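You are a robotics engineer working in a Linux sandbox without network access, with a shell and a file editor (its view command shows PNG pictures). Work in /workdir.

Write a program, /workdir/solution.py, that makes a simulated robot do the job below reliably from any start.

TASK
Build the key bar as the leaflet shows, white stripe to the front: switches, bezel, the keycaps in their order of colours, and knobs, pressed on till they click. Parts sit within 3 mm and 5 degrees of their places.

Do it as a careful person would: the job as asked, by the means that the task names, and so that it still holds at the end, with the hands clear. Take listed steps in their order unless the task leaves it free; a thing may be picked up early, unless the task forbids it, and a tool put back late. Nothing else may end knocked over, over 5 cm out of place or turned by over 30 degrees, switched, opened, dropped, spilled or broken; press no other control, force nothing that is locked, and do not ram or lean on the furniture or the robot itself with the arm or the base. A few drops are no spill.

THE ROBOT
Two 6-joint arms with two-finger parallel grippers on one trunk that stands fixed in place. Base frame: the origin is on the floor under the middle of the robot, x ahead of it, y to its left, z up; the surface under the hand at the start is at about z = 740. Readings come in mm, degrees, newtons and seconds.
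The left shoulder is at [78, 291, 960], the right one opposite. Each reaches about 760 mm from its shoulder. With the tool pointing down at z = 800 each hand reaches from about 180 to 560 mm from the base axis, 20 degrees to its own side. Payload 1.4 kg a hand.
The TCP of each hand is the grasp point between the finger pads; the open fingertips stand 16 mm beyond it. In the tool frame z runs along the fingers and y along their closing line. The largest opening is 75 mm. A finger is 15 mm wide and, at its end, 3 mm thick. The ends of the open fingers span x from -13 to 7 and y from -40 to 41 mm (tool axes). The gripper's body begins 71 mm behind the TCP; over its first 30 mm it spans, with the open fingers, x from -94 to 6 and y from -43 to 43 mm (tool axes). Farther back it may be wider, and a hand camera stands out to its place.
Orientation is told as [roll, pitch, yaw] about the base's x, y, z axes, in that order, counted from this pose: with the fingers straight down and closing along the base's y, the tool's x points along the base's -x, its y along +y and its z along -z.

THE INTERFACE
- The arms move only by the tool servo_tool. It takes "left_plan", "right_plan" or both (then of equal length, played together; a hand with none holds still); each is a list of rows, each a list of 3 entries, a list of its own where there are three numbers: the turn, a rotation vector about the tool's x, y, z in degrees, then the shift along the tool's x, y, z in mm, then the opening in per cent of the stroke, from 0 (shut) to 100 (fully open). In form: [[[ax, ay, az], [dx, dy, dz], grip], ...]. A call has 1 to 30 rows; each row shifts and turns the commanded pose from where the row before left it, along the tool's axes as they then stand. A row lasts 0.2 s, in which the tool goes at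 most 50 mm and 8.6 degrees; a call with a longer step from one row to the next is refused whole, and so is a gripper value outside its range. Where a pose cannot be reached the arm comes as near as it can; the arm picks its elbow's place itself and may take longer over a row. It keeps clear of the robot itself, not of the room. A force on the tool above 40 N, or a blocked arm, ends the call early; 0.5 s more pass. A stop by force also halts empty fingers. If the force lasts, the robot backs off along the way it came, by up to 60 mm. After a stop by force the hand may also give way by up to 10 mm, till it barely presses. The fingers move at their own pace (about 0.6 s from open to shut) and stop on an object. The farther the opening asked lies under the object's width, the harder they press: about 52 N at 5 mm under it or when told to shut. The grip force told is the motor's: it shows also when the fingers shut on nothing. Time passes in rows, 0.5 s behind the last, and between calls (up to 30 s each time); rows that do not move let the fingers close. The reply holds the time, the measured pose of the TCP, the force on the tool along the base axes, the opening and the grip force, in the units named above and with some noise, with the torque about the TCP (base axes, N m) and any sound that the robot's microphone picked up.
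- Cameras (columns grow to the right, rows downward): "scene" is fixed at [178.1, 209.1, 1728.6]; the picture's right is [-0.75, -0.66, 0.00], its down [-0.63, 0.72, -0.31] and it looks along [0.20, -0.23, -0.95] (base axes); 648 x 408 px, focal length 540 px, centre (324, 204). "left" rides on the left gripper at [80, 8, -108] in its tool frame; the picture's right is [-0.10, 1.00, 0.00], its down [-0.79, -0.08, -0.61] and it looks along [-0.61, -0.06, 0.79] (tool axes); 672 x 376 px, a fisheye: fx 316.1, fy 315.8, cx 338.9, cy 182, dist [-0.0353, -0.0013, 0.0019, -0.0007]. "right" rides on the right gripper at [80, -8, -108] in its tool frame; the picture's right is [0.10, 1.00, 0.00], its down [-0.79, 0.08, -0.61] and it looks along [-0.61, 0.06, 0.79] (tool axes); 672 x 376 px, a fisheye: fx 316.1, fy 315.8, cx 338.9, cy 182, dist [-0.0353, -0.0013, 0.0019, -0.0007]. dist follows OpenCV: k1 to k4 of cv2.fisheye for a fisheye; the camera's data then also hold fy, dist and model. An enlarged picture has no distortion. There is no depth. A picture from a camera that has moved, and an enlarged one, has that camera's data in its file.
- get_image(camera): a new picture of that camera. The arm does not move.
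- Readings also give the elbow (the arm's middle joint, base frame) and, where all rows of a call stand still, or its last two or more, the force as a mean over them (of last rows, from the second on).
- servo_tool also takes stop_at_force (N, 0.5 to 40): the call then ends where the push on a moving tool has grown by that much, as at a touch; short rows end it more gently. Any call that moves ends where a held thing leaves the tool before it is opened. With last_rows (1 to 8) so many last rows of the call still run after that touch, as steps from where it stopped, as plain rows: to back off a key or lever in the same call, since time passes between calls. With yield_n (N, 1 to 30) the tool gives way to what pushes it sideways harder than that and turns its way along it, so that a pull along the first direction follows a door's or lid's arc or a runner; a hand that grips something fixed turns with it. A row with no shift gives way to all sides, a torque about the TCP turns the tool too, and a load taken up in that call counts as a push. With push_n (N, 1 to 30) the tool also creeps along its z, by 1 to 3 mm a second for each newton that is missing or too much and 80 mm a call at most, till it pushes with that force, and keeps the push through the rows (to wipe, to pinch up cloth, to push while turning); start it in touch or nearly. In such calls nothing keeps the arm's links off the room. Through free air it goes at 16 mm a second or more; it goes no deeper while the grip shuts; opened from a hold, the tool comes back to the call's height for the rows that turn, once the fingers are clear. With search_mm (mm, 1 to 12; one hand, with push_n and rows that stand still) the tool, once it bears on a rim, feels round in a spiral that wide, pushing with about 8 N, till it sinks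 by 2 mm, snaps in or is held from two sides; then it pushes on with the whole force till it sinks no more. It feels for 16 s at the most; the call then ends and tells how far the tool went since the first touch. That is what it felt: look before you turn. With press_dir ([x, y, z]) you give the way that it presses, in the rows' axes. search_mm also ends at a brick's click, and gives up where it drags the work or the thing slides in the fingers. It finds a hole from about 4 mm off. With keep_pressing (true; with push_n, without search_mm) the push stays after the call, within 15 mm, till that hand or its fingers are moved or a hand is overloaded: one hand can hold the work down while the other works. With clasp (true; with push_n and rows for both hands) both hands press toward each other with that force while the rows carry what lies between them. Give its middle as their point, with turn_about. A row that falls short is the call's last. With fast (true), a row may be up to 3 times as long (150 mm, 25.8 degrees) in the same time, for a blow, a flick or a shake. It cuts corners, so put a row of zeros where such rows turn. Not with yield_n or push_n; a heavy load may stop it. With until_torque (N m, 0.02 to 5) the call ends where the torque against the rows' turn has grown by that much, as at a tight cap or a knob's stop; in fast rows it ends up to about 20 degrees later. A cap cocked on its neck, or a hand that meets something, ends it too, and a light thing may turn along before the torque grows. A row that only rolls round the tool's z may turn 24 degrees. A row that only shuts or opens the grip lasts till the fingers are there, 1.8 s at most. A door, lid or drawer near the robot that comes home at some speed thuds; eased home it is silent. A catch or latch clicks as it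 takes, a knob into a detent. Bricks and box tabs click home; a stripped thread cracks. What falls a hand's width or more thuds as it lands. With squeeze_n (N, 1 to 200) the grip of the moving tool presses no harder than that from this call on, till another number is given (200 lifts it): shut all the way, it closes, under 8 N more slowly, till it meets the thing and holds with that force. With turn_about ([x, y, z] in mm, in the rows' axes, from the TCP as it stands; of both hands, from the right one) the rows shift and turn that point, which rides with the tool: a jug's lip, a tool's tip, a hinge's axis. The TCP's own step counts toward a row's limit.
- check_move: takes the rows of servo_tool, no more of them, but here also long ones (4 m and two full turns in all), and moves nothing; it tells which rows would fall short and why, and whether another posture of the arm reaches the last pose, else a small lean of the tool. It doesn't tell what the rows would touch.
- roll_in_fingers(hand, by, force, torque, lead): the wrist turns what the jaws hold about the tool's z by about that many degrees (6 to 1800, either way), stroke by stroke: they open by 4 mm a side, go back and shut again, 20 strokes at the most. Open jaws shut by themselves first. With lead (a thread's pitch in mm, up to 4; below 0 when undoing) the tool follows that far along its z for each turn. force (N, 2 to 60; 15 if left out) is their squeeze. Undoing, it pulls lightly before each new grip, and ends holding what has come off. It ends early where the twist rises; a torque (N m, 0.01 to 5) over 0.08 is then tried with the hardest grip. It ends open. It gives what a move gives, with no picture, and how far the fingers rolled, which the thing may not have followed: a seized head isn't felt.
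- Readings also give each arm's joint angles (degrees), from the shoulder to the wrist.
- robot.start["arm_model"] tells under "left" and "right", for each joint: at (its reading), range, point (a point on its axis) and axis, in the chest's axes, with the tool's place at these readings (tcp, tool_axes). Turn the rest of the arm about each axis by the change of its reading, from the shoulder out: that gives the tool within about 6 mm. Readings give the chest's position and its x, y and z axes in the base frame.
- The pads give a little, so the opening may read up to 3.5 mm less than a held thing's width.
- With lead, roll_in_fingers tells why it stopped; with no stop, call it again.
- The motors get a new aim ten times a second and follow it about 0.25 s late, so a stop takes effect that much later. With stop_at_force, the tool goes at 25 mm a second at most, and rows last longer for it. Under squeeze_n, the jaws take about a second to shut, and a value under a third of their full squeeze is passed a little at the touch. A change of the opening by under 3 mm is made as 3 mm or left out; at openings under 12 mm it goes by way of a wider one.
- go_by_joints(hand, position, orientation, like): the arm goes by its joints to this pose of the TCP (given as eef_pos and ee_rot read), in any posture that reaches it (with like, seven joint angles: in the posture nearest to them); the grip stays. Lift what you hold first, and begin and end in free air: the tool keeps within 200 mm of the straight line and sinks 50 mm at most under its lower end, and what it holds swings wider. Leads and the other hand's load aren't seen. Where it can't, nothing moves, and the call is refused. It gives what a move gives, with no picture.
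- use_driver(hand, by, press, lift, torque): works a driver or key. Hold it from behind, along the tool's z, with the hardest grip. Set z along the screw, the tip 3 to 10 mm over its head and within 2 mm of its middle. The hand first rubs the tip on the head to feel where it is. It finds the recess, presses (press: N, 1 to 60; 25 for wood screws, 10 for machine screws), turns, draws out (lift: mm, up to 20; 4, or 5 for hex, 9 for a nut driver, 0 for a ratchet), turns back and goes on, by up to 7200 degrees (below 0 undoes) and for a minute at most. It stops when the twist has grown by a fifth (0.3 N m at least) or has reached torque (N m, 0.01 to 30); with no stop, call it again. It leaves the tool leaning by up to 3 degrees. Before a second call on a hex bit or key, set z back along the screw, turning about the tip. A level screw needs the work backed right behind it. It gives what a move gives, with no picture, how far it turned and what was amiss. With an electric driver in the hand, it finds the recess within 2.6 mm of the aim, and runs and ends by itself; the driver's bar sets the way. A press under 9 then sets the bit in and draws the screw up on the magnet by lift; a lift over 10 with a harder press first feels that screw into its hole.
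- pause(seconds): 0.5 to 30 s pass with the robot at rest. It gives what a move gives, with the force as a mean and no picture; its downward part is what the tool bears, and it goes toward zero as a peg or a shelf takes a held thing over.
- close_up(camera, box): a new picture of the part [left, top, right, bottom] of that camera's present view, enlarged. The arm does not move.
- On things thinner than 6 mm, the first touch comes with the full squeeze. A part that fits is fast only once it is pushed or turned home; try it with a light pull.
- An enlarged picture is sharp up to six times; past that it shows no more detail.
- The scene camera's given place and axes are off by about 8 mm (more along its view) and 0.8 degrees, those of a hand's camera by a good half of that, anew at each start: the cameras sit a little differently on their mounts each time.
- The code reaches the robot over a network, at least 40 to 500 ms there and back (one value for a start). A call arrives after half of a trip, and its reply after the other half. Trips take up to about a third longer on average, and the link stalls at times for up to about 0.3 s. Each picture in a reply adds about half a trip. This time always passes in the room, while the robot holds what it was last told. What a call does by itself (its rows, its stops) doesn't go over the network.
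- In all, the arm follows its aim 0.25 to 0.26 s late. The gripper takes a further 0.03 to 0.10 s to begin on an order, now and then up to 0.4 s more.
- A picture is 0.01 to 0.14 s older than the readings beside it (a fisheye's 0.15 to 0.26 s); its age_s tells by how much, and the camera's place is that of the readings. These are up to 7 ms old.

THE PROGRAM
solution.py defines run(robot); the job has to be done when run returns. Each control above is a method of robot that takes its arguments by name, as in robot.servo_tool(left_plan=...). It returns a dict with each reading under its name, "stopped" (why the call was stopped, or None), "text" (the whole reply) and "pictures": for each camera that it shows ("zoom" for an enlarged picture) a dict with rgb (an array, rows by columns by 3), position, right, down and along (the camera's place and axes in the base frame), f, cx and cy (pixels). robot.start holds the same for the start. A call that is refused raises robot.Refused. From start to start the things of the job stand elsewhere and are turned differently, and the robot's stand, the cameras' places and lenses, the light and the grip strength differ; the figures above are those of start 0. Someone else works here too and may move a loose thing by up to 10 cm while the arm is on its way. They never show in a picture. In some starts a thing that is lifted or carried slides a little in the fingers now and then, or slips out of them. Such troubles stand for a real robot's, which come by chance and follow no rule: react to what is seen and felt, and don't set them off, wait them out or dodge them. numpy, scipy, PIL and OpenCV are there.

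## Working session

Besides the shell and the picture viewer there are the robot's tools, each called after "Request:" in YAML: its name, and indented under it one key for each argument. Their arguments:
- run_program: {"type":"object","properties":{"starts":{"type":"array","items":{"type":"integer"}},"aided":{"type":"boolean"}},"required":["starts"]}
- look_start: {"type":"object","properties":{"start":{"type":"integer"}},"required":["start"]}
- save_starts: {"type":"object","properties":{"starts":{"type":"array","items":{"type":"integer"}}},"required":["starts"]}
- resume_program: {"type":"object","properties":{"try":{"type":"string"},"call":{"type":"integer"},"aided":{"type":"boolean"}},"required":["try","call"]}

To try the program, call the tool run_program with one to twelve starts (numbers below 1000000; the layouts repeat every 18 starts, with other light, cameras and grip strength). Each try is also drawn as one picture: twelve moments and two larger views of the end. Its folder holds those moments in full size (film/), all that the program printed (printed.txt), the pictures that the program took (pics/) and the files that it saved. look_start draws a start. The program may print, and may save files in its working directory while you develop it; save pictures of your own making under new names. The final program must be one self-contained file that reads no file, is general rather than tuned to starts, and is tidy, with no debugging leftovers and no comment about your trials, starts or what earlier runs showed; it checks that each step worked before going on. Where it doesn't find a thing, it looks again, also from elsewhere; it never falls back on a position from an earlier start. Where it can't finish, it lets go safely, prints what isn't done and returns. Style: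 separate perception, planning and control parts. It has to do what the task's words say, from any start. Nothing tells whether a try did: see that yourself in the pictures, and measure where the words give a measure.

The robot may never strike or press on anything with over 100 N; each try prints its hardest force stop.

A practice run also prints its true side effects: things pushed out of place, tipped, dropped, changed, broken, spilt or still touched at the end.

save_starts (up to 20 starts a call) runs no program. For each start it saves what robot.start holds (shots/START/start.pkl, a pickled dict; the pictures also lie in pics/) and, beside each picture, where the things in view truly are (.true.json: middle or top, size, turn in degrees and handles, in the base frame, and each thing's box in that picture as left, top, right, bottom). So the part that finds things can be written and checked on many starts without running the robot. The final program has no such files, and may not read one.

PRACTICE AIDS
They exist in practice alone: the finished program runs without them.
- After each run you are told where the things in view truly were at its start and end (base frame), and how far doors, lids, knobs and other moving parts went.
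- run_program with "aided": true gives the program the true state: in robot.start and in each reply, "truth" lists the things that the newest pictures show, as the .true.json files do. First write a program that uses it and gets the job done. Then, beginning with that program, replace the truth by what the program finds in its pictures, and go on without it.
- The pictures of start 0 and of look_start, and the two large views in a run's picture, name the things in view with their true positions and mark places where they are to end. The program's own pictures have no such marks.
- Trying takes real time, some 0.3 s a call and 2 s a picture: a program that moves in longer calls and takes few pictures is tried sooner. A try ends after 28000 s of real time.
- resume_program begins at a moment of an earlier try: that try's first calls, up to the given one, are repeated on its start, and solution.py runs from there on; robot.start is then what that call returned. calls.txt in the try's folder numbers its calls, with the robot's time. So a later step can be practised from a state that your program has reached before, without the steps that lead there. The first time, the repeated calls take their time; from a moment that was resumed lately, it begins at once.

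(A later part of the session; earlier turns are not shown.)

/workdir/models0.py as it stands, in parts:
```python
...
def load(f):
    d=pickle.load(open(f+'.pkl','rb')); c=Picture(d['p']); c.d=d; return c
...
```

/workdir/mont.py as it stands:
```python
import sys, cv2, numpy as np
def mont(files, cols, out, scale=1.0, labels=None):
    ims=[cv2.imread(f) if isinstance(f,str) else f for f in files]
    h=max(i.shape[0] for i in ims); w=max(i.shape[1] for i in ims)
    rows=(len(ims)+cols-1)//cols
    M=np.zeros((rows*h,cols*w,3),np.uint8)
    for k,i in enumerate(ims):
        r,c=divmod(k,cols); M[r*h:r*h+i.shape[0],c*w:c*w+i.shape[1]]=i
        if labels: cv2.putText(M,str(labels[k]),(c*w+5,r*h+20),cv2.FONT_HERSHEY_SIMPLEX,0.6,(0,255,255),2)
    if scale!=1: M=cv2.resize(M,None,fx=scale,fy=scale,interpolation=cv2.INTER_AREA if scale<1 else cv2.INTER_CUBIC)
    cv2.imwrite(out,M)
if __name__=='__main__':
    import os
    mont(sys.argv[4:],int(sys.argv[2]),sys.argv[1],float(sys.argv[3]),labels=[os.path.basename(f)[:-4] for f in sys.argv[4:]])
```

```bash
cd /workdir; ls; wc -l src/*.py dev.py models0.py
```

```text
__pycache__
dev.py
fit0.py
kin.py
models0.py
mont.py
pics
runs
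shots
solution.py
src
start0
sysid.pkl
t1.py
t2.py
t3.py
t4.py
t5.py
t6.py
view
   81 src/a_geometry.py
   68 src/b_shapes.py
  234 src/c_vision.py
   72 src/d_kinematics.py
   53 dev.py
   90 models0.py
  598 total
```

```bash
cd /workdir; cat src/a_geometry.py src/b_shapes.py src/c_vision.py
```

```text
import itertools
from dataclasses import dataclass, field

import cv2
import numpy as np
from scipy.spatial import ConvexHull
from scipy.spatial.transform import Rotation

# ======================================================================================
# Geometry (mm and degrees; a pose is a 4 x 4 matrix)
# ======================================================================================

UP = np.array([0.0, 0.0, 1.0])
POINTING_DOWN = np.diag([-1.0, 1.0, -1.0, 1.0])


def rotation(vector):
    """The rotation matrix of a rotation vector."""
    return cv2.Rodrigues(np.radians(np.asarray(vector, float)))[0]


def rotation_vector(matrix):
    return Rotation.from_matrix(matrix[:3, :3]).as_rotvec(degrees=True)


def make_pose(position=(0, 0, 0), turn=(0, 0, 0)):
    """A pose from a position and a rotation vector or matrix."""
    pose = np.eye(4)
    pose[:3, :3] = turn if np.ndim(turn) == 2 else rotation(turn)
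    pose[:3, 3] = position
    return pose


def shift(x=0.0, y=0.0, z=0.0):
    return make_pose((x, y, z))


def turn(x=0.0, y=0.0, z=0.0):
    return make_pose(turn=(x, y, z))


def inverse(pose):
    return make_pose(-pose[:3, :3].T @ pose[:3, 3], pose[:3, :3].T)


def carry(pose, points):
    """Points of the pose's own frame, told in the outer frame."""
    return np.asarray(points, float) @ pose[:3, :3].T + pose[:3, 3]


def difference(first, second):
    """Shift and turn from the first pose to the second, in the first one's axes."""
    step = inverse(first) @ second
    return np.r_[step[:3, 3], rotation_vector(step)]


def nudged(pose, step):
    return pose @ make_pose(step[:3], step[3:])


def between(first, second, share):
    """The pose that lies this share of the way from the first to the second."""
    return nudged(first, difference(first, second) * share)


def heading(pose):
    return float(np.degrees(np.arctan2(pose[1, 0], pose[0, 0])))


def angle_between(first, second):
    cosine = np.dot(first, second) / (np.linalg.norm(first) * np.linalg.norm(second))
    return float(np.degrees(np.arccos(np.clip(cosine, -1, 1))))


def wrapped(angle, period=360.0):
    return (angle + period / 2) % period - period / 2


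def norm(vector):
    return float(np.linalg.norm(vector))


# ======================================================================================
# The kit: shapes of the parts and of the gripper
# ======================================================================================

class Shape:
    """Edges to look for, each with a cue (the change of Lab colour from inside to outside),
    and convex solids that hide what lies behind them."""

    def __init__(self):
        self.lines, self.bodies, self.solids = [], [], []

    def add_line(self, points, cue, closed=True, facing=None):
        """A line of fixed edges; with facing, it shows only from that side."""
        points = np.asarray(points, float)
        starts, ends = (points, np.roll(points, -1, 0)) if closed else (points[:-1], points[1:])
        self.lines.append((starts, ends, unit(cue), facing))
        return self

    def add_body(self, vertices, cue=None, solid=True):
        """A convex body; with a cue, its outline against the background is looked for."""
        vertices = np.vstack(vertices)
        if cue is not None:
            self.bodies.append((vertices, unit(cue)))
        if solid:
            self.solids.append(np.unique(ConvexHull(vertices).equations.round(3), axis=0))
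        return self

    def add_shape(self, other, pose):
        axes = pose[:3, :3]
        self.lines += [(carry(pose, starts), carry(pose, ends), cue, None if facing is None else axes @ facing)
                       for starts, ends, cue, facing in other.lines]
        self.bodies += [(carry(pose, vertices), cue) for vertices, cue in other.bodies]
        self.solids += [planes @ inverse(pose) for planes in other.solids]
        return self

    def edges_seen_from(self, eye):
        edges = [(starts, ends, cue) for starts, ends, cue, facing in self.lines
                 if facing is None or (eye - starts[0]) @ facing > 0]
        for vertices, cue in self.bodies:
            along = unit(vertices.mean(0) - eye)
            right = unit(np.cross(along, np.eye(3)[np.argmin(np.abs(along))]))
            local = (vertices - eye) @ np.array([right, np.cross(along, right), along]).T
            flat = (1000 * local[:, :2] / np.maximum(local[:, 2:], 1.0)).astype(np.float32)
            outline = vertices[cv2.convexHull(flat, clockwise=True, returnPoints=False)[:, 0]]
            edges.append((outline, np.roll(outline, -1, 0), cue))
        return (np.vstack([starts for starts, _, _ in edges]), np.vstack([ends for _, ends, _ in edges]),
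                np.vstack([np.tile(cue, (len(starts), 1)) for starts, _, cue in edges]))


def unit(vector):
    return np.asarray(vector, float) / max(norm(vector), 1e-12)


def rectangle(length, width, z, x=0.0):
    return np.array([(x + a * length / 2, b * width / 2, z) for a, b in ((-1, -1), (1, -1), (1, 1), (-1, 1))])


def circle(radius, z, x=0.0, count=20):
    angles = np.arange(count) * 2 * np.pi / count
    return np.c_[x + radius * np.cos(angles), radius * np.sin(angles), np.full(count, z)]


def rounded_square(width, radius, z):
    angles = np.radians([quarter + angle for quarter in (0, 90, 180, 270) for angle in (0.01, 30, 60, 89.99)])
    arcs = np.c_[np.cos(angles), np.sin(angles)]
    return np.c_[np.sign(arcs) * (width / 2 - radius) + radius * arcs, np.full(len(arcs), z)]


# ======================================================================================
# Perception: pictures, and fitting a shape's edges to them
# ======================================================================================

class Picture:
    """One picture with its camera; `pose` is the camera's place in the base frame."""

    def __init__(self, data, pose=None):
        self.rgb = data["rgb"]
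        self.focal = np.array([data["f"], data.get("fy", data["f"])], float)
        self.centre = np.array([data["cx"], data["cy"]], float)
        self.distortion = data.get("dist")
        axes = Rotation.from_matrix(np.array([data["right"], data["down"], data["along"]]).T)
        self.pose = make_pose(data["position"], axes.as_matrix()) if pose is None else pose
        self.size = np.array(self.rgb.shape[1::-1])
        self._colours = {}

    def colours(self, blur=0.6):
        """The picture in Lab, smoothed and brought to a standard brightness."""
        blur = round(2 ** (round(2 * np.log2(max(blur, 0.6))) / 2), 2)
        if blur not in self._colours:
            gain = np.clip(190 / np.percentile(self.rgb[::4, ::4].max(2), 85), 0.9, 1.8)
            scaled = np.minimum(self.rgb * np.float32(gain / 255), 1)
            self._colours[blur] = cv2.GaussianBlur(cv2.cvtColor(scaled, cv2.COLOR_RGB2Lab), (0, 0), blur)
        return self._colours[blur]

    def _bend(self, angle):
        k = self.distortion
        return angle * (1 + k[0] * angle ** 2 + k[1] * angle ** 4 + k[2] * angle ** 6 + k[3] * angle ** 8)

    def project(self, points):
        local = (np.asarray(points, float) - self.pose[:3, 3]) @ self.pose[:3, :3]
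        if self.distortion is None:
            return local[..., :2] / np.maximum(local[..., 2:], 1.0) * self.focal + self.centre
        radius = np.maximum(np.hypot(local[..., 0], local[..., 1]), 1e-9)
        bent = self._bend(np.minimum(np.arctan2(radius, local[..., 2]), 1.6))
        return local[..., :2] * (bent / radius)[..., None] * self.focal + self.centre

    def rays(self, pixels):
        flat = (np.asarray(pixels, float) - self.centre) / self.focal
        if self.distortion is None:
            local = np.concatenate([flat, np.ones_like(flat[..., :1])], -1)
        else:
            bent = np.maximum(np.linalg.norm(flat, axis=-1, keepdims=True), 1e-9)
            angle = bent.copy()
            for _ in range(6):
                angle += bent - self._bend(angle)
            local = np.concatenate([flat / bent * np.sin(angle), np.cos(angle)], -1)
        return local @ self.pose[:3, :3].T

    def on_level(self, pixels, height):
        """Where the pixels' rays meet the level plane at that height."""
        rays = self.rays(pixels)
        return self.pose[:3, 3] + rays * ((height - self.pose[2, 3]) / np.minimum(rays[..., 2:], -1e-3))

    def scale_at(self, point):
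        """Pixels per millimetre at that point."""
        offset = np.asarray(point) - self.pose[:3, 3]
        depth = offset @ self.pose[:3, 2] if self.distortion is None else norm(offset)
        return self.focal[0] / max(depth, 30.0)

    def contains(self, pixels, margin=3):
        inside = ((pixels > margin) & (pixels < self.size - margin)).all(-1)
        if self.distortion is not None:
            inside &= np.linalg.norm(pixels - self.centre, axis=-1) < 315 - margin
        return inside


def sample(image, pixels):
    """Bilinear values at a two-dimensional array of pixel positions."""
    grid = (pixels - 0.5).astype(np.float32)
    return cv2.remap(image, grid[..., 0], grid[..., 1], cv2.INTER_LINEAR, borderMode=cv2.BORDER_REPLICATE)


def hidden_by(planes, eye, points, margin):
    """Which points a convex solid, grown by the margin, hides from the eye."""
    start = planes[:, :3] @ eye + planes[:, 3] - margin
    rate = (points - eye) @ planes[:, :3].T
    cross = -start / np.where(np.abs(rate) < 1e-9, 1e-9, rate)
    enter = np.where(rate < 0, cross, -np.inf).max(1)
    leave = np.where(rate >= 0, cross, np.inf).min(1)
    return (enter < leave) & (enter < 1) & (leave > 0)


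def unhidden(picture, points, blockers):
    """Which points (base frame) none of the blockers, pairs of shape and pose, hides."""
    free = np.ones(len(points), bool)
    for shape, pose in blockers:
        back = inverse(pose)
        eye, local = carry(back, picture.pose[:3, 3]), carry(back, points)
        for planes in shape.solids:
            free &= ~hidden_by(planes, eye, local, 0.4)
    return free


@dataclass
class EdgePoints:
    points: np.ndarray
    tangents: np.ndarray
    cues: np.ndarray

    def __len__(self):
        return len(self.points)

    def in_picture(self, picture, pose):
        """Pixel positions and outward normals."""
        pixels = picture.project(carry(pose, self.points))
        along = picture.project(carry(pose, self.points + 0.01 * self.tangents)) - pixels
        along /= np.linalg.norm(along, axis=1, keepdims=True) + 1e-12
        return pixels, np.c_[-along[:, 1], along[:, 0]]


def visible_edges(picture, shape, pose, blockers=(), most=700):
    """Evenly spaced points on those edges of the shape that the picture should show."""
    eye = carry(inverse(pose), picture.pose[:3, 3])
    starts, ends, cues = shape.edges_seen_from(eye)
    first, last = picture.project(carry(pose, starts)), picture.project(carry(pose, ends))
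    marks = np.r_[0, np.cumsum(np.minimum(np.linalg.norm(last - first, axis=1), 900))]
    spacing = max(1.5, marks[-1] / most)
    spots = np.arange(spacing / 2, marks[-1], spacing)
    index = np.searchsorted(marks, spots) - 1
    spans = (ends - starts)[index]
    points = starts[index] + spans * ((spots - marks[index]) / np.diff(marks)[index])[:, None]
    placed = carry(pose, points)
    keep = picture.contains(picture.project(placed)) & unhidden(picture, placed, blockers)
    for planes in shape.solids:
        keep &= ~hidden_by(planes, eye, points, -0.25)
    tangents = spans / np.linalg.norm(spans, axis=1, keepdims=True)
    return EdgePoints(points[keep], tangents[keep], cues[index][keep])


def response(change, cues):
    """How strongly a change of colour agrees with the cue; a cue of zero takes any change."""
    return np.where(cues.any(-1), (change * cues).sum(-1), 0.7 * np.linalg.norm(change, axis=-1))


def find_edges(picture, pixels, normals, cues, reach):
    """The offset along each normal to the best edge within reach (pixels), and its strength."""
    step = max(0.5, reach / 10)
    image = picture.colours(step)
    offsets = np.arange(-np.ceil(reach / step) - 3, np.ceil(reach / step) + 4) * step
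    line = pixels[:, None] + offsets[None, :, None] * normals[:, None]
    aside = np.c_[normals[:, 1], -normals[:, 0]][:, None] * 2 * step
    profile = (sample(image, line - aside) + sample(image, line) + sample(image, line + aside)) / 3
    strength = response(profile[:, 4:] - profile[:, :-4], cues[:, None])
    before, here, after = strength[:, :-2], strength[:, 1:-1], strength[:, 2:]
    offsets = offsets[3:-3]
    merit = np.sqrt(np.maximum(here, 0)) * np.exp(-0.5 * (offsets / reach) ** 2)
    merit *= (here >= before) & (here >= after)
    best = (np.arange(len(pixels)), merit.argmax(1))
    curve = np.minimum(before[best] - 2 * here[best] + after[best], -1e-6)
    fine = np.clip(0.5 * (before[best] - after[best]) / curve, -0.5, 0.5)
    return offsets[best[1]] + fine * step, np.where(merit[best] > 0, here[best], 0)


@dataclass
class Fit:
    """A fitted pose, the share of the expected edges that were found, and their length in mm."""
    pose: np.ndarray
    support: float = 0.0
    length: float = 0.0
    spread: np.ndarray = field(default_factory=lambda: np.full(6, np.inf))


WEAKEST_EDGE = 1.5


def fit_shape(picture, shape, guess, sigma, blockers=(), reach=2.0, start=None):
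    """Moves the shape till its edges lie on the picture's.

    sigma tells how far each of the guess's six coordinates may be off, and reach how far (mm)
    the edges are sought at first.
    """
    pose = guess if start is None else start
    prior = 1 / np.asarray(sigma, float) ** 2
    scale = picture.scale_at(pose[:3, 3])
    ranges = [max(reach * scale, 3.0)]
    while ranges[-1] > 3.0:
        ranges.append(max(ranges[-1] * 0.6, 3.0))
    for pixels_off in ranges + [3.0]:
        edges = visible_edges(picture, shape, pose, blockers)
        if len(edges) < 12:
            return Fit(pose)
        pixels, normals = edges.in_picture(picture, pose)
        offsets, strength = find_edges(picture, pixels, normals, edges.cues, pixels_off)
        found = pixels + offsets[:, None] * normals
        trust = np.clip(strength / WEAKEST_EDGE - 1, 0, 1) * 12 / len(edges) / (pixels_off / 10) ** 2
        for width in (0.6, 0.4, 0.25, 0.2):
            pixels = picture.project(carry(pose, edges.points))
            error = ((pixels - found) * normals).sum(1)
            moved = [picture.project(carry(nudged(pose, 0.01 * axis), edges.points)) for axis in np.eye(6)]
            slopes = ((np.array(moved) - pixels) * normals).sum(2) / 0.01
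            weighted = slopes * (trust / (1 + (error / (width * pixels_off)) ** 2))
            information = weighted @ slopes.T + np.diag(prior)
            pose = nudged(pose, -np.linalg.solve(information, weighted @ error + prior * difference(guess, pose)))
    agrees = (np.abs(error) < max(1.0, 0.2 * scale)) & (strength > WEAKEST_EDGE)
    gaps = np.linalg.norm(np.diff(edges.points, axis=0), axis=1)
    return Fit(pose, float(agrees.mean()), float(agrees.sum() * np.median(gaps)),
               np.sqrt(np.diag(np.linalg.inv(information))))


def promising_poses(picture, shape, guess, blockers, radius, turns, count):
    """The best few of a grid of poses, shifted in the guess's own plane and turned about its z."""
    scale = picture.scale_at(guess[:3, 3])
    step = max(radius / 7, 1.5 / scale)
    line = np.arange(-np.round(radius / step), np.round(radius / step) + 1) * step
    shifts = np.array([(x, y, 0.0) for x in line for y in line])
    image = picture.colours(0.5 * step * scale)
    ranked = []
    for angle in turns:
        pose = guess @ turn(z=angle)
        edges = visible_edges(picture, shape, pose, blockers, most=220)
        if len(edges) < 8:
            continue
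        across = edges.in_picture(picture, pose)[1] * max(0.7 * step * scale, 1.0)
        moves = shifts @ guess[:3, :3].T
        pixels = picture.project(carry(pose, edges.points)[None] + moves[:, None])
        change = sample(image, pixels + across) - sample(image, pixels - across)
        scores = (np.tanh(response(change, edges.cues[None]) / 8) * picture.contains(pixels)).mean(1)
        ranked += [(scores[i], angle, moves[i]) for i in np.argsort(-scores)[:25]]
    chosen = []
    for _, angle, move in sorted(ranked, key=lambda entry: -entry[0]):
        if all(norm(move - other) > 2.5 * step or abs(angle - was) > 16 for was, other in chosen):
            chosen.append((angle, move))
    return [shift(*move) @ guess @ turn(z=angle) for angle, move in chosen[:count]], step


def search_shape(picture, shape, guess, sigma, blockers=(), radius=8.0, turns=(0,), count=3):
    """Fits the shape from the most promising poses round the guess and keeps the best fit."""
    starts, step = promising_poses(picture, shape, guess, blockers, radius, turns, count)
    fits = [fit_shape(picture, shape, start, sigma, blockers, max(2.0, 1.5 * step)) for start in starts]
    return max(fits, key=lambda fit: fit.support * fit.length ** 0.5, default=Fit(guess))
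```

```bash
cd /workdir; cat src/d_kinematics.py dev.py models0.py
```

```text
# ======================================================================================
# Planning: the arms' kinematics
# ======================================================================================

class Kinematics:
    """One arm: a turning base, three parallel joints, and a wrist that swings and rolls."""

    JOINTS = [0, 1, 3, 4, 5, 6]
    LEVEL = np.array([0.0, 0.0, 90.0, 0.0, 90.0, 0.0])

    def __init__(self, start, side):
        model = start["arm_model"][side]
        chest = make_pose(start["chest position"], Rotation.from_matrix(np.array(start["chest axes"]).T).as_matrix())
        self.limits = np.array(model["range"])[self.JOINTS]
        self.reference = np.array(model["at"])[self.JOINTS]
        self.points = carry(chest, np.array(model["point"])[self.JOINTS])
        self.axes = np.array([chest[:3, :3] @ unit(axis) for axis in np.array(model["axis"])[self.JOINTS]])
        self.tool = chest @ make_pose(model["tcp"], Rotation.from_matrix(np.array(model["tool_axes"]).T).as_matrix())
        self.tool, self.points, self.axes = self.chain(self.LEVEL)
        self.reference = self.LEVEL
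        self.base, shoulder, elbow, wrist, swing = self.points[:5]
        self.shoulder = np.array([shoulder[0] - self.base[0], shoulder[2]])
        self.upper_arm, self.forearm = norm(elbow - shoulder), norm(wrist - elbow)
        self.forearm_rise = np.arctan2(wrist[2] - elbow[2], wrist[0] - elbow[0])
        self.wrist_link = swing[0] - wrist[0]
        self.wrist_centre = carry(inverse(self.tool), [swing[0], swing[1], wrist[2]])
        self.signs = np.sign([self.axes[0, 2], self.axes[4, 2], self.axes[5, 0]])

    def chain(self, joints):
        """The tool's pose, and each joint's point and axis."""
        moved, points, axes = np.eye(4), [], []
        for point, axis, angle in zip(self.points, self.axes, joints - self.reference):
            points.append(carry(moved, point))
            axes.append(moved[:3, :3] @ axis)
            spin = rotation(axis * angle)
            moved = moved @ make_pose(point - spin @ point, spin)
        return moved @ self.tool, np.array(points), np.array(axes)

    def forward(self, joints):
        return self.chain(joints)[0]

    def solve(self, poses):
        """Joint angles for one pose or an array of them, and the reach that is to spare (mm)."""
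        poses = np.asarray(poses)
        centre = poses[..., :3, :3] @ self.wrist_centre + poses[..., :3, 3]
        x, y = centre[..., 0] - self.base[0], centre[..., 1] - self.base[1]
        yaw = np.arctan2(y, x)
        turned = poses[..., :3, :3] @ self.tool[:3, :3].T
        cos, sin = np.cos(yaw)[..., None], np.sin(yaw)[..., None]
        ahead = cos * turned[..., 0, :] + sin * turned[..., 1, :]
        aside = cos * turned[..., 1, :] - sin * turned[..., 0, :]
        pitch = np.arctan2(-turned[..., 2, 0], ahead[..., 0])
        out = np.hypot(x, y) - self.shoulder[0] - self.wrist_link * np.cos(pitch)
        rise = centre[..., 2] - self.shoulder[1] + self.wrist_link * np.sin(pitch)
        span = np.hypot(out, rise)
        cosine = (span ** 2 - self.upper_arm ** 2 - self.forearm ** 2) / (2 * self.upper_arm * self.forearm)
        bend = np.arccos(np.clip(cosine, -1, 1))
        lean = np.arctan2(out, rise) - np.arctan2(self.forearm * np.sin(bend),
                                                  self.upper_arm + self.forearm * np.cos(bend))
        elbow = bend + self.forearm_rise - np.pi / 2
        joints = np.stack([self.signs[0] * yaw, lean, elbow, pitch - lean - elbow,
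                           self.signs[1] * np.arcsin(np.clip(aside[..., 0], -1, 1)),
                           self.signs[2] * np.arctan2(-aside[..., 2], aside[..., 1])], -1)
        return np.degrees(joints) + self.LEVEL, self.upper_arm + self.forearm - span

    def room(self, poses):
        """How far each pose is from the nearest limit, in degrees of a joint or mm of reach."""
        joints, spare = self.solve(poses)
        to_limits = np.minimum(joints - self.limits[:, 0], self.limits[:, 1] - joints).min(-1)
        return np.minimum(to_limits, spare)

import numpy as np, pickle, cv2, time
from kin import *
np.set_printoptions(precision=2,suppress=True,linewidth=170)
inv=np.linalg.inv
def rv(R): return Rot.from_matrix(R).as_rotvec(degrees=True)
def tool(p,yaw=0,tilt=0,roll=0):
    return pose(rotvec([0,0,yaw])@DOWN@rotvec([0,-tilt,0])@rotvec([roll,0,0]),p)
class Cam:
    def __init__(s,p):
        s.p=p; s.rgb=p.get('rgb'); s.T=pose(Rot.from_matrix(np.array([p['right'],p['down'],p['along']]).T).as_matrix(),p['position'])
        s.f=np.array([p['f'],p.get('fy',p['f'])]); s.c=np.array([p['cx'],p['cy']]); s.k=p.get('dist')
    def pix(s,X):
        X=np.asarray(X,float)
        if s.k is None: return X[...,:2]/X[...,2:]*s.f+s.c
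        r=np.maximum(np.hypot(X[...,0],X[...,1]),1e-9); t=np.arctan2(r,X[...,2]); k=s.k
        td=t*(1+k[0]*t**2+k[1]*t**4+k[2]*t**6+k[3]*t**8)
        return X[...,:2]*(td/r)[...,None]*s.f+s.c
    def proj(s,P): return s.pix((np.asarray(P,float)-s.T[:3,3])@s.T[:3,:3])
class Arm:
    def __init__(s,robot,h,log):
        s.robot=robot; s.h=h; s.r=robot.start; s.cmd=read_pose(s.r,h); s.grip=100; s.log=log
        s.fish=Cam(log[0][1]['pictures'][h]); s.mount=inv(read_pose(log[0][1],h))@s.fish.T
    @property
    def T(s): return read_pose(s.r,s.h)
    @property
    def q(s): return np.array(s.r[s.h+'_joint angles'])[[0,1,3,4,5,6]]
    def go(s,T,grip=None,step=35,ang=7,hold=0,**k):
        if grip is not None: s.grip=grip
        A=s.cmd; w=rv(A[:3,:3].T@T[:3,:3]); d=T[:3,3]-A[:3,3]
        n=int(max(1,np.ceil(np.linalg.norm(d)/step),np.ceil(np.linalg.norm(w)/ang)))
        rows=[]
        for i in range(n):
            R=A[:3,:3]@rotvec(w*i/n)
            rows.append([list(w/n),list(R.T@d/n),s.grip])
        rows+=[[[0,0,0],[0,0,0],s.grip]]*hold
        for i in range(0,len(rows),30):
            s.r=s.robot.servo_tool(**{s.h+'_plan':rows[i:i+30]},**k)
        s.cmd=T.copy()
        extra=[l for l in s.r['text'].split('\n') if not l.startswith(('left_','right_','chest','time_s','left joints allow','right joints allow'))]
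        if s.r['stopped']: s.cmd=s.T
        E=inv(T)@s.T
        print(s.h,'go',T[:3,3],'err',s.T[:3,3]-T[:3,3],rv(E[:3,:3]),'F',s.r[s.h+'_force'],'w',s.r[s.h+'_gripper_width'],s.r['stopped'] or '',extra or '')
        s.log.append(('go',s.r,s.h,T))
        return s.r
    def shot(s,name,at=None,half=None,box=None):
        if at is not None:
            u=s.fish.pix((inv(s.T@s.mount)@np.r_[at,1])[:3]); box=[u[0]-half,u[1]-half,u[0]+half,u[1]+half]
        if box is None: p=s.robot.get_image(camera=s.h)['pictures'][s.h]
        else: p=s.robot.close_up(camera=s.h,box=[int(round(b)) for b in box])['pictures']['zoom']
        cv2.imwrite(name+'.png',p['rgb'][...,::-1])
        pickle.dump(dict(p=p,T=s.T,q=s.q,cmd=s.cmd,h=s.h,w=s.r[s.h+'_gripper_width'],F=s.r[s.h+'_force'],tq=s.r[s.h+'_ft_torque']),open(name+'.pkl','wb'))
        return Cam(p)
def truth(r,name): return [t for t in r['truth'] if name in t['name']]
exec(open('/workdir/src/a_geometry.py').read()+open('/workdir/src/b_shapes.py').read().split('# <kit>')[0]+open('/workdir/src/c_vision.py').read())
import pickle
from scipy.optimize import least_squares
from mont import mont
np.set_printoptions(precision=2,suppress=True,linewidth=170)
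ANY=(0,0,0)
SW=dict(hw=14.55,hh=6.35,hr=0.86,fw=15.55,ft=1.45,bw=6.45,bz=0.1,sh=10.0,sw=4.0,dw=13.9,dh=5.0)
def mk_switch(p,low=False):
    s=Shape()
    s.add_body([rounded_square(p['hw'],p['hr'],p['ft']),rounded_square(p['hw'],p['hr'],p['hh']-0.7),rounded_square(p['hw']-0.4,p['hr']-0.2,p['hh']-0.2),rounded_square(p['hw']-1.4,p['hr']-0.6,p['hh'])],(-0.7,0.4,0.5))
    s.add_body([rectangle(p['fw'],p['fw'],0),rectangle(p['fw'],p['fw'],p['ft'])],(1,0,0))
    s.add_line(rectangle(p['bw'],p['bw'],p['hh']+p['bz']),(0.7,-0.5,-0.5),facing=UP)
    s.add_body([rectangle(a,b,z) for a,b in ((p['sw'],1.2),(1.2,p['sw'])) for z in (p['hh'],p['sh'])])
    if low: s.add_body([rectangle(p['dw'],p['dw'],0),rectangle(p['dw'],p['dw'],-p['dh'])],(1,0,0))
    return s
CAP=dict(w0=18,r0=1.47,z1=5,w1=17.8,z2=9,w2=17.04,z3=12,w3=15.6,r3=1.4,h=12.85,w4=14.07)
CUES=dict(red=(0.1,-1,-0.4),orange=(0,-0.7,-0.7),yellow=(-0.1,0,-1),green=(0.1,1,-0.3),blue=(0.1,-0.2,1),white=(-0.35,0.3,1))
def mk_cap(p,col='yellow'):
    return Shape().add_body([rounded_square(p['w0'],p['r0'],0),rounded_square(p['w1'],p['r0'],p['z1']),rounded_square(p['w2'],(p['r0']+p['r3'])/2,p['z2']),rounded_square(p['w3'],p['r3'],p['z3']),rounded_square(p['w4'],p['r3']*0.7,p['h'])],CUES[col])
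KN=dict(r=10.9,h=15.95,rt=10.4,ht=16.5)
def mk_knob(p):
    s=Shape().add_body([circle(p['r'],0,count=40),circle(p['r'],p['h'],count=40)],(1,0,0.3))
    return s.add_line(circle(p['rt'],p['ht'],count=40),(-1,0,0),facing=UP)
CS=dict(W=48.1,H=20,pitch=19.1,hole=14.33,sx=80.2,sr=2.96,sh=17)
def mk_case(p):
    s=Shape().add_line(rectangle(204,p['W'],0),(0,0,1))
    for i in range(6): s.add_line(rectangle(p['hole'],p['hole'],0,(i-2.5)*p['pitch']),(0.7,0.6,-0.4))
    for x in (-p['sx'],p['sx']): s.add_body([circle(p['sr'],0,x),circle(p['sr'],p['sh']-0.8,x),circle(p['sr']-0.8,p['sh'],x)],ANY)
    return s
BZ=dict(L=204,W=48,T=6,sl=117.2,sw=20.5,hx=80.2,hr=3.4)
def mk_bezel(p):
    s=Shape().add_body([rectangle(p['L'],p['W'],0),rectangle(p['L'],p['W'],p['T'])],(0.3,-1,-0.2),solid=False)
    s.add_line(rectangle(p['sl'],p['sw'],p['T']),ANY)
    for x in (-p['hx'],p['hx']): s.add_line(circle(p['hr'],p['T'],x),(0.8,0.3,0.4))
    return s
def mk_fingers(w):
    s=Shape()
    for sg in (-1,1):
        def side(P):
            P=np.array(P,float); P[:,1]=sg*(P[:,1]+w/2); return P
        line=side([(-36.1,0,-20),(-4,0,16),(7,0,16),(7,2.4,16.25),(7,3,15),(7,7.65,-11),(7,15.6,-30)])
        s.add_line(line[::-1] if sg>0 else line,(1,0,0),closed=False)
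        s.add_body([side([(-4,0,16),(7,0,16),(7,3,16),(-4,3,16),(7,0,-11),(7,7.65,-11),(-28,0,-11),(-28,7.65,-11)])])
        s.add_body([side([(7,0,-11),(7,7.65,-11),(-28,0,-11),(-28,7.65,-11),(7,0,-56),(7,27,-56),(-85,0,-45),(-85,27,-56)])])
    s.add_body([rectangle(105,150,-56,-45),rectangle(105,150,-140,-45)])
    return s
def load(f):
    d=pickle.load(open(f+'.pkl','rb')); c=Picture(d['p']); c.d=d; return c
def loadpng(f):
    import json
    d=json.load(open(f+'.json')); d['rgb']=cv2.imread(f+'.png')[...,::-1].copy(); return Picture(d)
def draw(pic,items,k=1,crop=None,bl=()):
    im=cv2.resize(pic.rgb[...,::-1],None,fx=k,fy=k,interpolation=cv2.INTER_CUBIC); U=[]
    for shape,pose in items:
        e=visible_edges(pic,shape,pose,bl,most=250 if crop else 700); u=e.in_picture(pic,pose)[0]*k; U.append(u)
        for p in u: cv2.circle(im,(int(p[0]*16-8),int(p[1]*16-8)),12,(255,0,255),-1,cv2.LINE_AA,4)
    if crop:
        U=np.vstack(U); c=(U.min(0)+U.max(0))/2; h=(U.max(0)-U.min(0)).max()*0.65
        im=cv2.resize(cv2.getRectSubPix(im,(int(2*h),int(2*h)),tuple(c)),(crop,crop),interpolation=cv2.INTER_AREA)
    return im
def bundle(views,par,free,sig=1.0):
    """views: list of [pic,mk,pose,sigma,guess,blockers]"""
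    for it in range(3):
        data=[]
        for v in views:
            pic,mk,pose,sigma,guess,bl=v; sh=mk(par); f=fit_shape(pic,sh,guess,sigma,bl,reach=0.6,start=pose); v[2]=pose=f.pose
            e=visible_edges(pic,sh,pose,bl,most=300); u,n=e.in_picture(pic,pose); o,g=find_edges(pic,u,n,e.cues,max(3,0.6*pic.scale_at(pose[:3,3]))); ok=g>2
            data.append(((u+o[:,None]*n)[ok],n[ok]))
        nf=len(free); x0=np.r_[[par[k] for k in free],np.zeros(6*len(views))]
        def res1(j,p,x):
            pic,mk,pose,sigma,guess,bl=views[j]; v,n=data[j]; P=nudged(pose,x)
            A,B,_=cache(mk,p).edges_seen_from(carry(inverse(P),pic.pose[:3,3])); a,b=pic.project(carry(P,A)),pic.project(carry(P,B)); e=b-a; L=np.linalg.norm(e,axis=1)+1e-9; m=np.c_[-e[:,1],e[:,0]]/L[:,None]
            w=v[:,None]-a[None]; t=np.clip((w*e).sum(2)/L**2,0,1); D=np.linalg.norm(w-t[...,None]*e,axis=2)+50*((n@m.T)<0.7); i=D.argmin(1); r=np.arange(len(v))
            d=(w[r,i]*m[i]).sum(1); d=np.sign(d)*np.sqrt(0.36*np.log1p(d*d/0.36))
            return np.r_[d*np.sqrt(12/len(v))/0.3,difference(guess,P)/sigma]
        memo={}
        def cache(mk,p):
            k=(id(mk),tuple(p.values()))
            if k not in memo: memo[k]=mk(p)
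            return memo[k]
        def f(x):
            p={**par,**dict(zip(free,x[:nf]))}
            return np.concatenate([res1(j,p,x[nf+6*j:nf+6*j+6]) for j in range(len(views))]+[(x[:nf]-x0[:nf])/sig])
        n_=[len(d[0])+6 for d in data]; sp=np.zeros((sum(n_)+nf,len(x0)),int); sp[:,:nf]=1; o=0
        for j,k in enumerate(n_): sp[o:o+k,nf+6*j:nf+6*j+6]=1; o+=k
        r=least_squares(f,x0,max_nfev=12,jac_sparsity=sp,diff_step=None)
        par={**par,**dict(zip(free,r.x[:nf].round(2).tolist()))}
        for j,v in enumerate(views): v[2]=nudged(v[2],r.x[nf+6*j:nf+6*j+6])
    return par
exec(open('/workdir/src/d_kinematics.py').read())
```

View /workdir/start0/pics/000_scene.png

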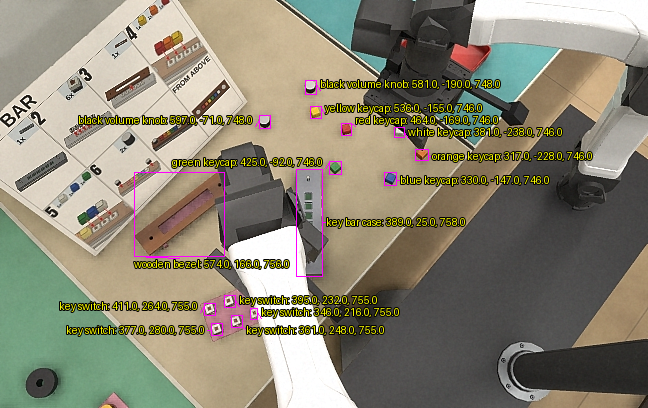

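```bash
cd /workdir; cat kin.py | head -40; cat solution.py; ls view runs runs/005_start4 | head -120; python3 - <<'E'
import pickle,json,glob
for s in range(18):
    T={}
    for f in glob.glob(f'shots/{s}/pics/*.true.json'):
        d=json.load(open(f))
        d=d if isinstance(d,list) else d.get('things',d)
        for t in d: T[t['name']]=t
    if s==0: 
        for t in T.values(): print(t)
E
```

```text
import numpy as np
from scipy.spatial.transform import Rotation as Rot
DOWN=np.diag([-1.,1.,-1.])
def rotvec(v): return Rot.from_rotvec(np.asarray(v,float),degrees=True).as_matrix()
def pose(R,p):
    T=np.eye(4); T[:3,:3]=R; T[:3,3]=p; return T
def read_pose(r,h):
    return pose(Rot.from_euler('xyz',r[h+'_ee_rot'],degrees=True).as_matrix()@DOWN, r[h+'_eef_pos'])
class Kin:
    def __init__(s,start,h):
        m=start['arm_model'][h]; use=[0,1,3,4,5,6]
        s.at=np.array(m['at'])[use]; s.rng=np.array(m['range'])[use]
        s.pt=np.array(m['point'])[use]+np.array([0,0,960.]); ax=np.array(m['axis'])[use]; s.ax=ax/np.linalg.norm(ax,axis=1)[:,None]
        s.T0=pose(Rot.from_matrix(np.array(m['tool_axes']).T).as_matrix(),np.array(m['tcp'])+[0,0,960.])
    def fk(s,q,jac=False):
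        T=np.eye(4); P=[];A=[]
        for i in range(6):
            P.append(T[:3,:3]@s.pt[i]+T[:3,3]); A.append(T[:3,:3]@s.ax[i])
            R=rotvec(s.ax[i]*(q[i]-s.at[i])); T=T@pose(R,s.pt[i]-R@s.pt[i])
        T=T@s.T0
        if not jac: return T
        P=np.array(P);A=np.array(A)
        return T,np.vstack([np.cross(A,T[:3,3]-P).T*np.pi/180,A.T])
import sys; sys.path.insert(0,'/workdir')
from dev import *
import io,contextlib
from models0 import Kinematics
def run(robot):
    log=[('start',robot.start)]
    L=Arm(robot,'left',log); R=Arm(robot,'right',log)
    K=Kinematics(robot.start,'left')
    rng=np.random.default_rng(1); out=[]
    with contextlib.redirect_stdout(io.StringIO()):
        R.go(tool((300,-380,950)))
        T0=tool((390,0,850),-90); L.go(T0); q0=K.solve(T0)[0]
        def go(q,tag,**k):
            L.go(K.forward(q),**k); out.append((tag,q.copy(),L.q,K.solve(L.T)[0],L.T,L.r['time_s']))
        for j in (0,1,2,3):
            e=np.eye(6)[j]
            for s in ([.1,.2,.4,.8,-.4,-.6,-.8,-1.2] if j==0 else [.2,.4,.6,.9,1.3,2,-1,-1.5,-2,-2.5,-3]):
                go(q0-3.5*e,('back',j)); go(q0,('pre',j)); go(q0+s*e,('step',j,s))
        for n,off in enumerate([[1.5,-3,-2.5,4.5,1.5,1.5],[1.5,-3,0,3,1.5,1.5]]):
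            for step_ in (50,12):
                for i in range(8):
                    q=q0+rng.normal(size=6)*0.2
                    go(q+off,('away',)); go(q,('app',n,step_),step=step_)
    pickle.dump(out,open('out.pkl','wb'))
runs:
002_start1
003_start4
004_start4
005_start4
006_start1
007_start1

runs/005_start4:
bz_f.pkl
bz_f.png
bz_w.pkl
bz_w.png
calls.txt
case0_f.pkl
case0_f.png
case0_w.pkl
case0_w.png
case0_z.pkl
case0_z.png
case1_f.pkl
case1_f.png
case1_w.pkl
case1_w.png
case1_z.pkl
case1_z.png
case2_f.pkl
case2_f.png
case2_w.pkl
case2_w.png
case2_z.pkl
case2_z.png
case3_f.pkl
case3_f.png
case3_w.pkl
case3_w.png
case3_z.pkl
case3_z.png
film
film.png
fing0_L.pkl
fing0_f.pkl
fing0_f.png
fing0_z.pkl
fing0_z.png
fing1_L.pkl
fing1_f.pkl
fing1_f.png
fing1_z.pkl
fing1_z.png
fing2_L.pkl
fing2_f.pkl
fing2_f.png
fing2_z.pkl
fing2_z.png
knob_f.pkl
knob_f.png
knob_z.pkl
knob_z.png
ownL0.pkl
ownL0.png
ownL100.pkl
ownL100.png
ownL15.pkl
ownL15.png
ownL30.pkl
ownL30.png
ownL60.pkl
ownL60.png
pics
printed.txt
solution.py
sw0_f.pkl
sw0_f.png
sw0_z.pkl
sw0_z.png
sw1_f.pkl
sw1_f.png
sw1_z.pkl
sw1_z.png
white_f.pkl
white_f.png
white_z.pkl
white_z.png
yellow_f.pkl
yellow_f.png
yellow_z.pkl
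yellow_z.png

view:
a.png
b.png
{'name': 'key bar case', 'centre': [389.0, 25.0, 758.0], 'size': [204.0, 48.0, 37.0], 'yaw': -47.0, 'tilt': 0, 'foot_top_z': [740.0, 777.0], 'box': [193, 38, 310, 174]}
{'name': 'wooden bezel', 'centre': [574.0, 166.0, 756.0], 'size': [204.0, 48.0, 6.0], 'yaw': -97.0, 'tilt': 0, 'foot_top_z': [753.0, 759.0], 'box': [295, 196, 418, 221]}
{'name': 'key switch', 'centre': [380.0, 199.0, 755.0], 'size': [16.0, 16.0, 15.0], 'yaw': -116.0, 'tilt': 0, 'foot_top_z': [747.0, 762.0], 'box': [374, 86, 391, 103]}
{'name': 'red keycap', 'centre': [464.0, -169.0, 746.0], 'size': [18.0, 18.0, 13.0], 'yaw': -122.0, 'tilt': 0, 'foot_top_z': [740.0, 753.0], 'box': [144, 162, 156, 178]}
{'name': 'orange keycap', 'centre': [317.0, -228.0, 746.0], 'size': [18.0, 18.0, 13.0], 'yaw': 87.0, 'tilt': 0, 'foot_top_z': [740.0, 753.0], 'box': [80, 93, 97, 110]}
{'name': 'yellow keycap', 'centre': [536.0, -155.0, 746.0], 'size': [18.0, 18.0, 13.0], 'yaw': -117.0, 'tilt': 0, 'foot_top_z': [740.0, 753.0], 'box': [167, 195, 179, 209]}
{'name': 'green keycap', 'centre': [425.0, -92.0, 746.0], 'size': [18.0, 18.0, 13.0], 'yaw': -96.0, 'tilt': 0, 'foot_top_z': [740.0, 753.0], 'box': [171, 137, 186, 153]}
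{'name': 'blue keycap', 'centre': [330.0, -147.0, 746.0], 'size': [18.0, 18.0, 13.0], 'yaw': -76.0, 'tilt': 0, 'foot_top_z': [740.0, 753.0], 'box': [117, 87, 137, 107]}
{'name': 'white keycap', 'centre': [381.0, -238.0, 746.0], 'size': [18.0, 18.0, 13.0], 'yaw': -57.0, 'tilt': 0, 'foot_top_z': [740.0, 753.0], 'box': [93, 126, 108, 145]}
{'name': 'black volume knob', 'centre': [581.0, -190.0, 748.0], 'size': [22.0, 22.0, 17.0], 'yaw': -119.0, 'tilt': 0, 'foot_top_z': [740.0, 757.0], 'box': [161, 213, 174, 228]}
```

```bash
cd /workdir; ls runs/003_start4/pics runs/003_start4 runs/004_start4/* pics| head -80; python3 mont.py view/a.png 3 0.7 runs/005_start4/{sw0_z,sw1_z,case0_z,bz_w,knob_z,yellow_z}.png
```

```text
runs/004_start4/calls.txt
runs/004_start4/film.png
runs/004_start4/printed.txt
runs/004_start4/solution.py

pics:

runs/003_start4:
calls.txt
film
film.png
pics
printed.txt
solution.py

runs/003_start4/pics:
000_left.json
000_left.png
000_right.json
000_right.png
000_scene.json
000_scene.png
001_zoom.json
001_zoom.png
002_zoom.json
002_zoom.png
003_zoom.json
003_zoom.png
004_zoom.json
004_zoom.png
005_zoom.json
005_zoom.png
006_zoom.json
006_zoom.png
007_zoom.json
007_zoom.png
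008_zoom.json
008_zoom.png
013_left.json
013_left.png

runs/004_start4/film:
00_0s.png
01_6s.png
02_12s.png
03_24s.png
04_30s.png
05_35s.png
06_41s.png
07_46s.png
08_51s.png
09_63s.png
10_69s.png
11_70s.png

runs/004_start4/pics:
000_left.json
000_left.png
000_right.json
000_right.png
000_scene.json
000_scene.png
078_left.json
078_left.png
079_zoom.json
079_zoom.png
080_zoom.json
080_zoom.png
081_zoom.json
081_zoom.png
084_left.json
084_left.png
085_zoom.json
085_zoom.png
```

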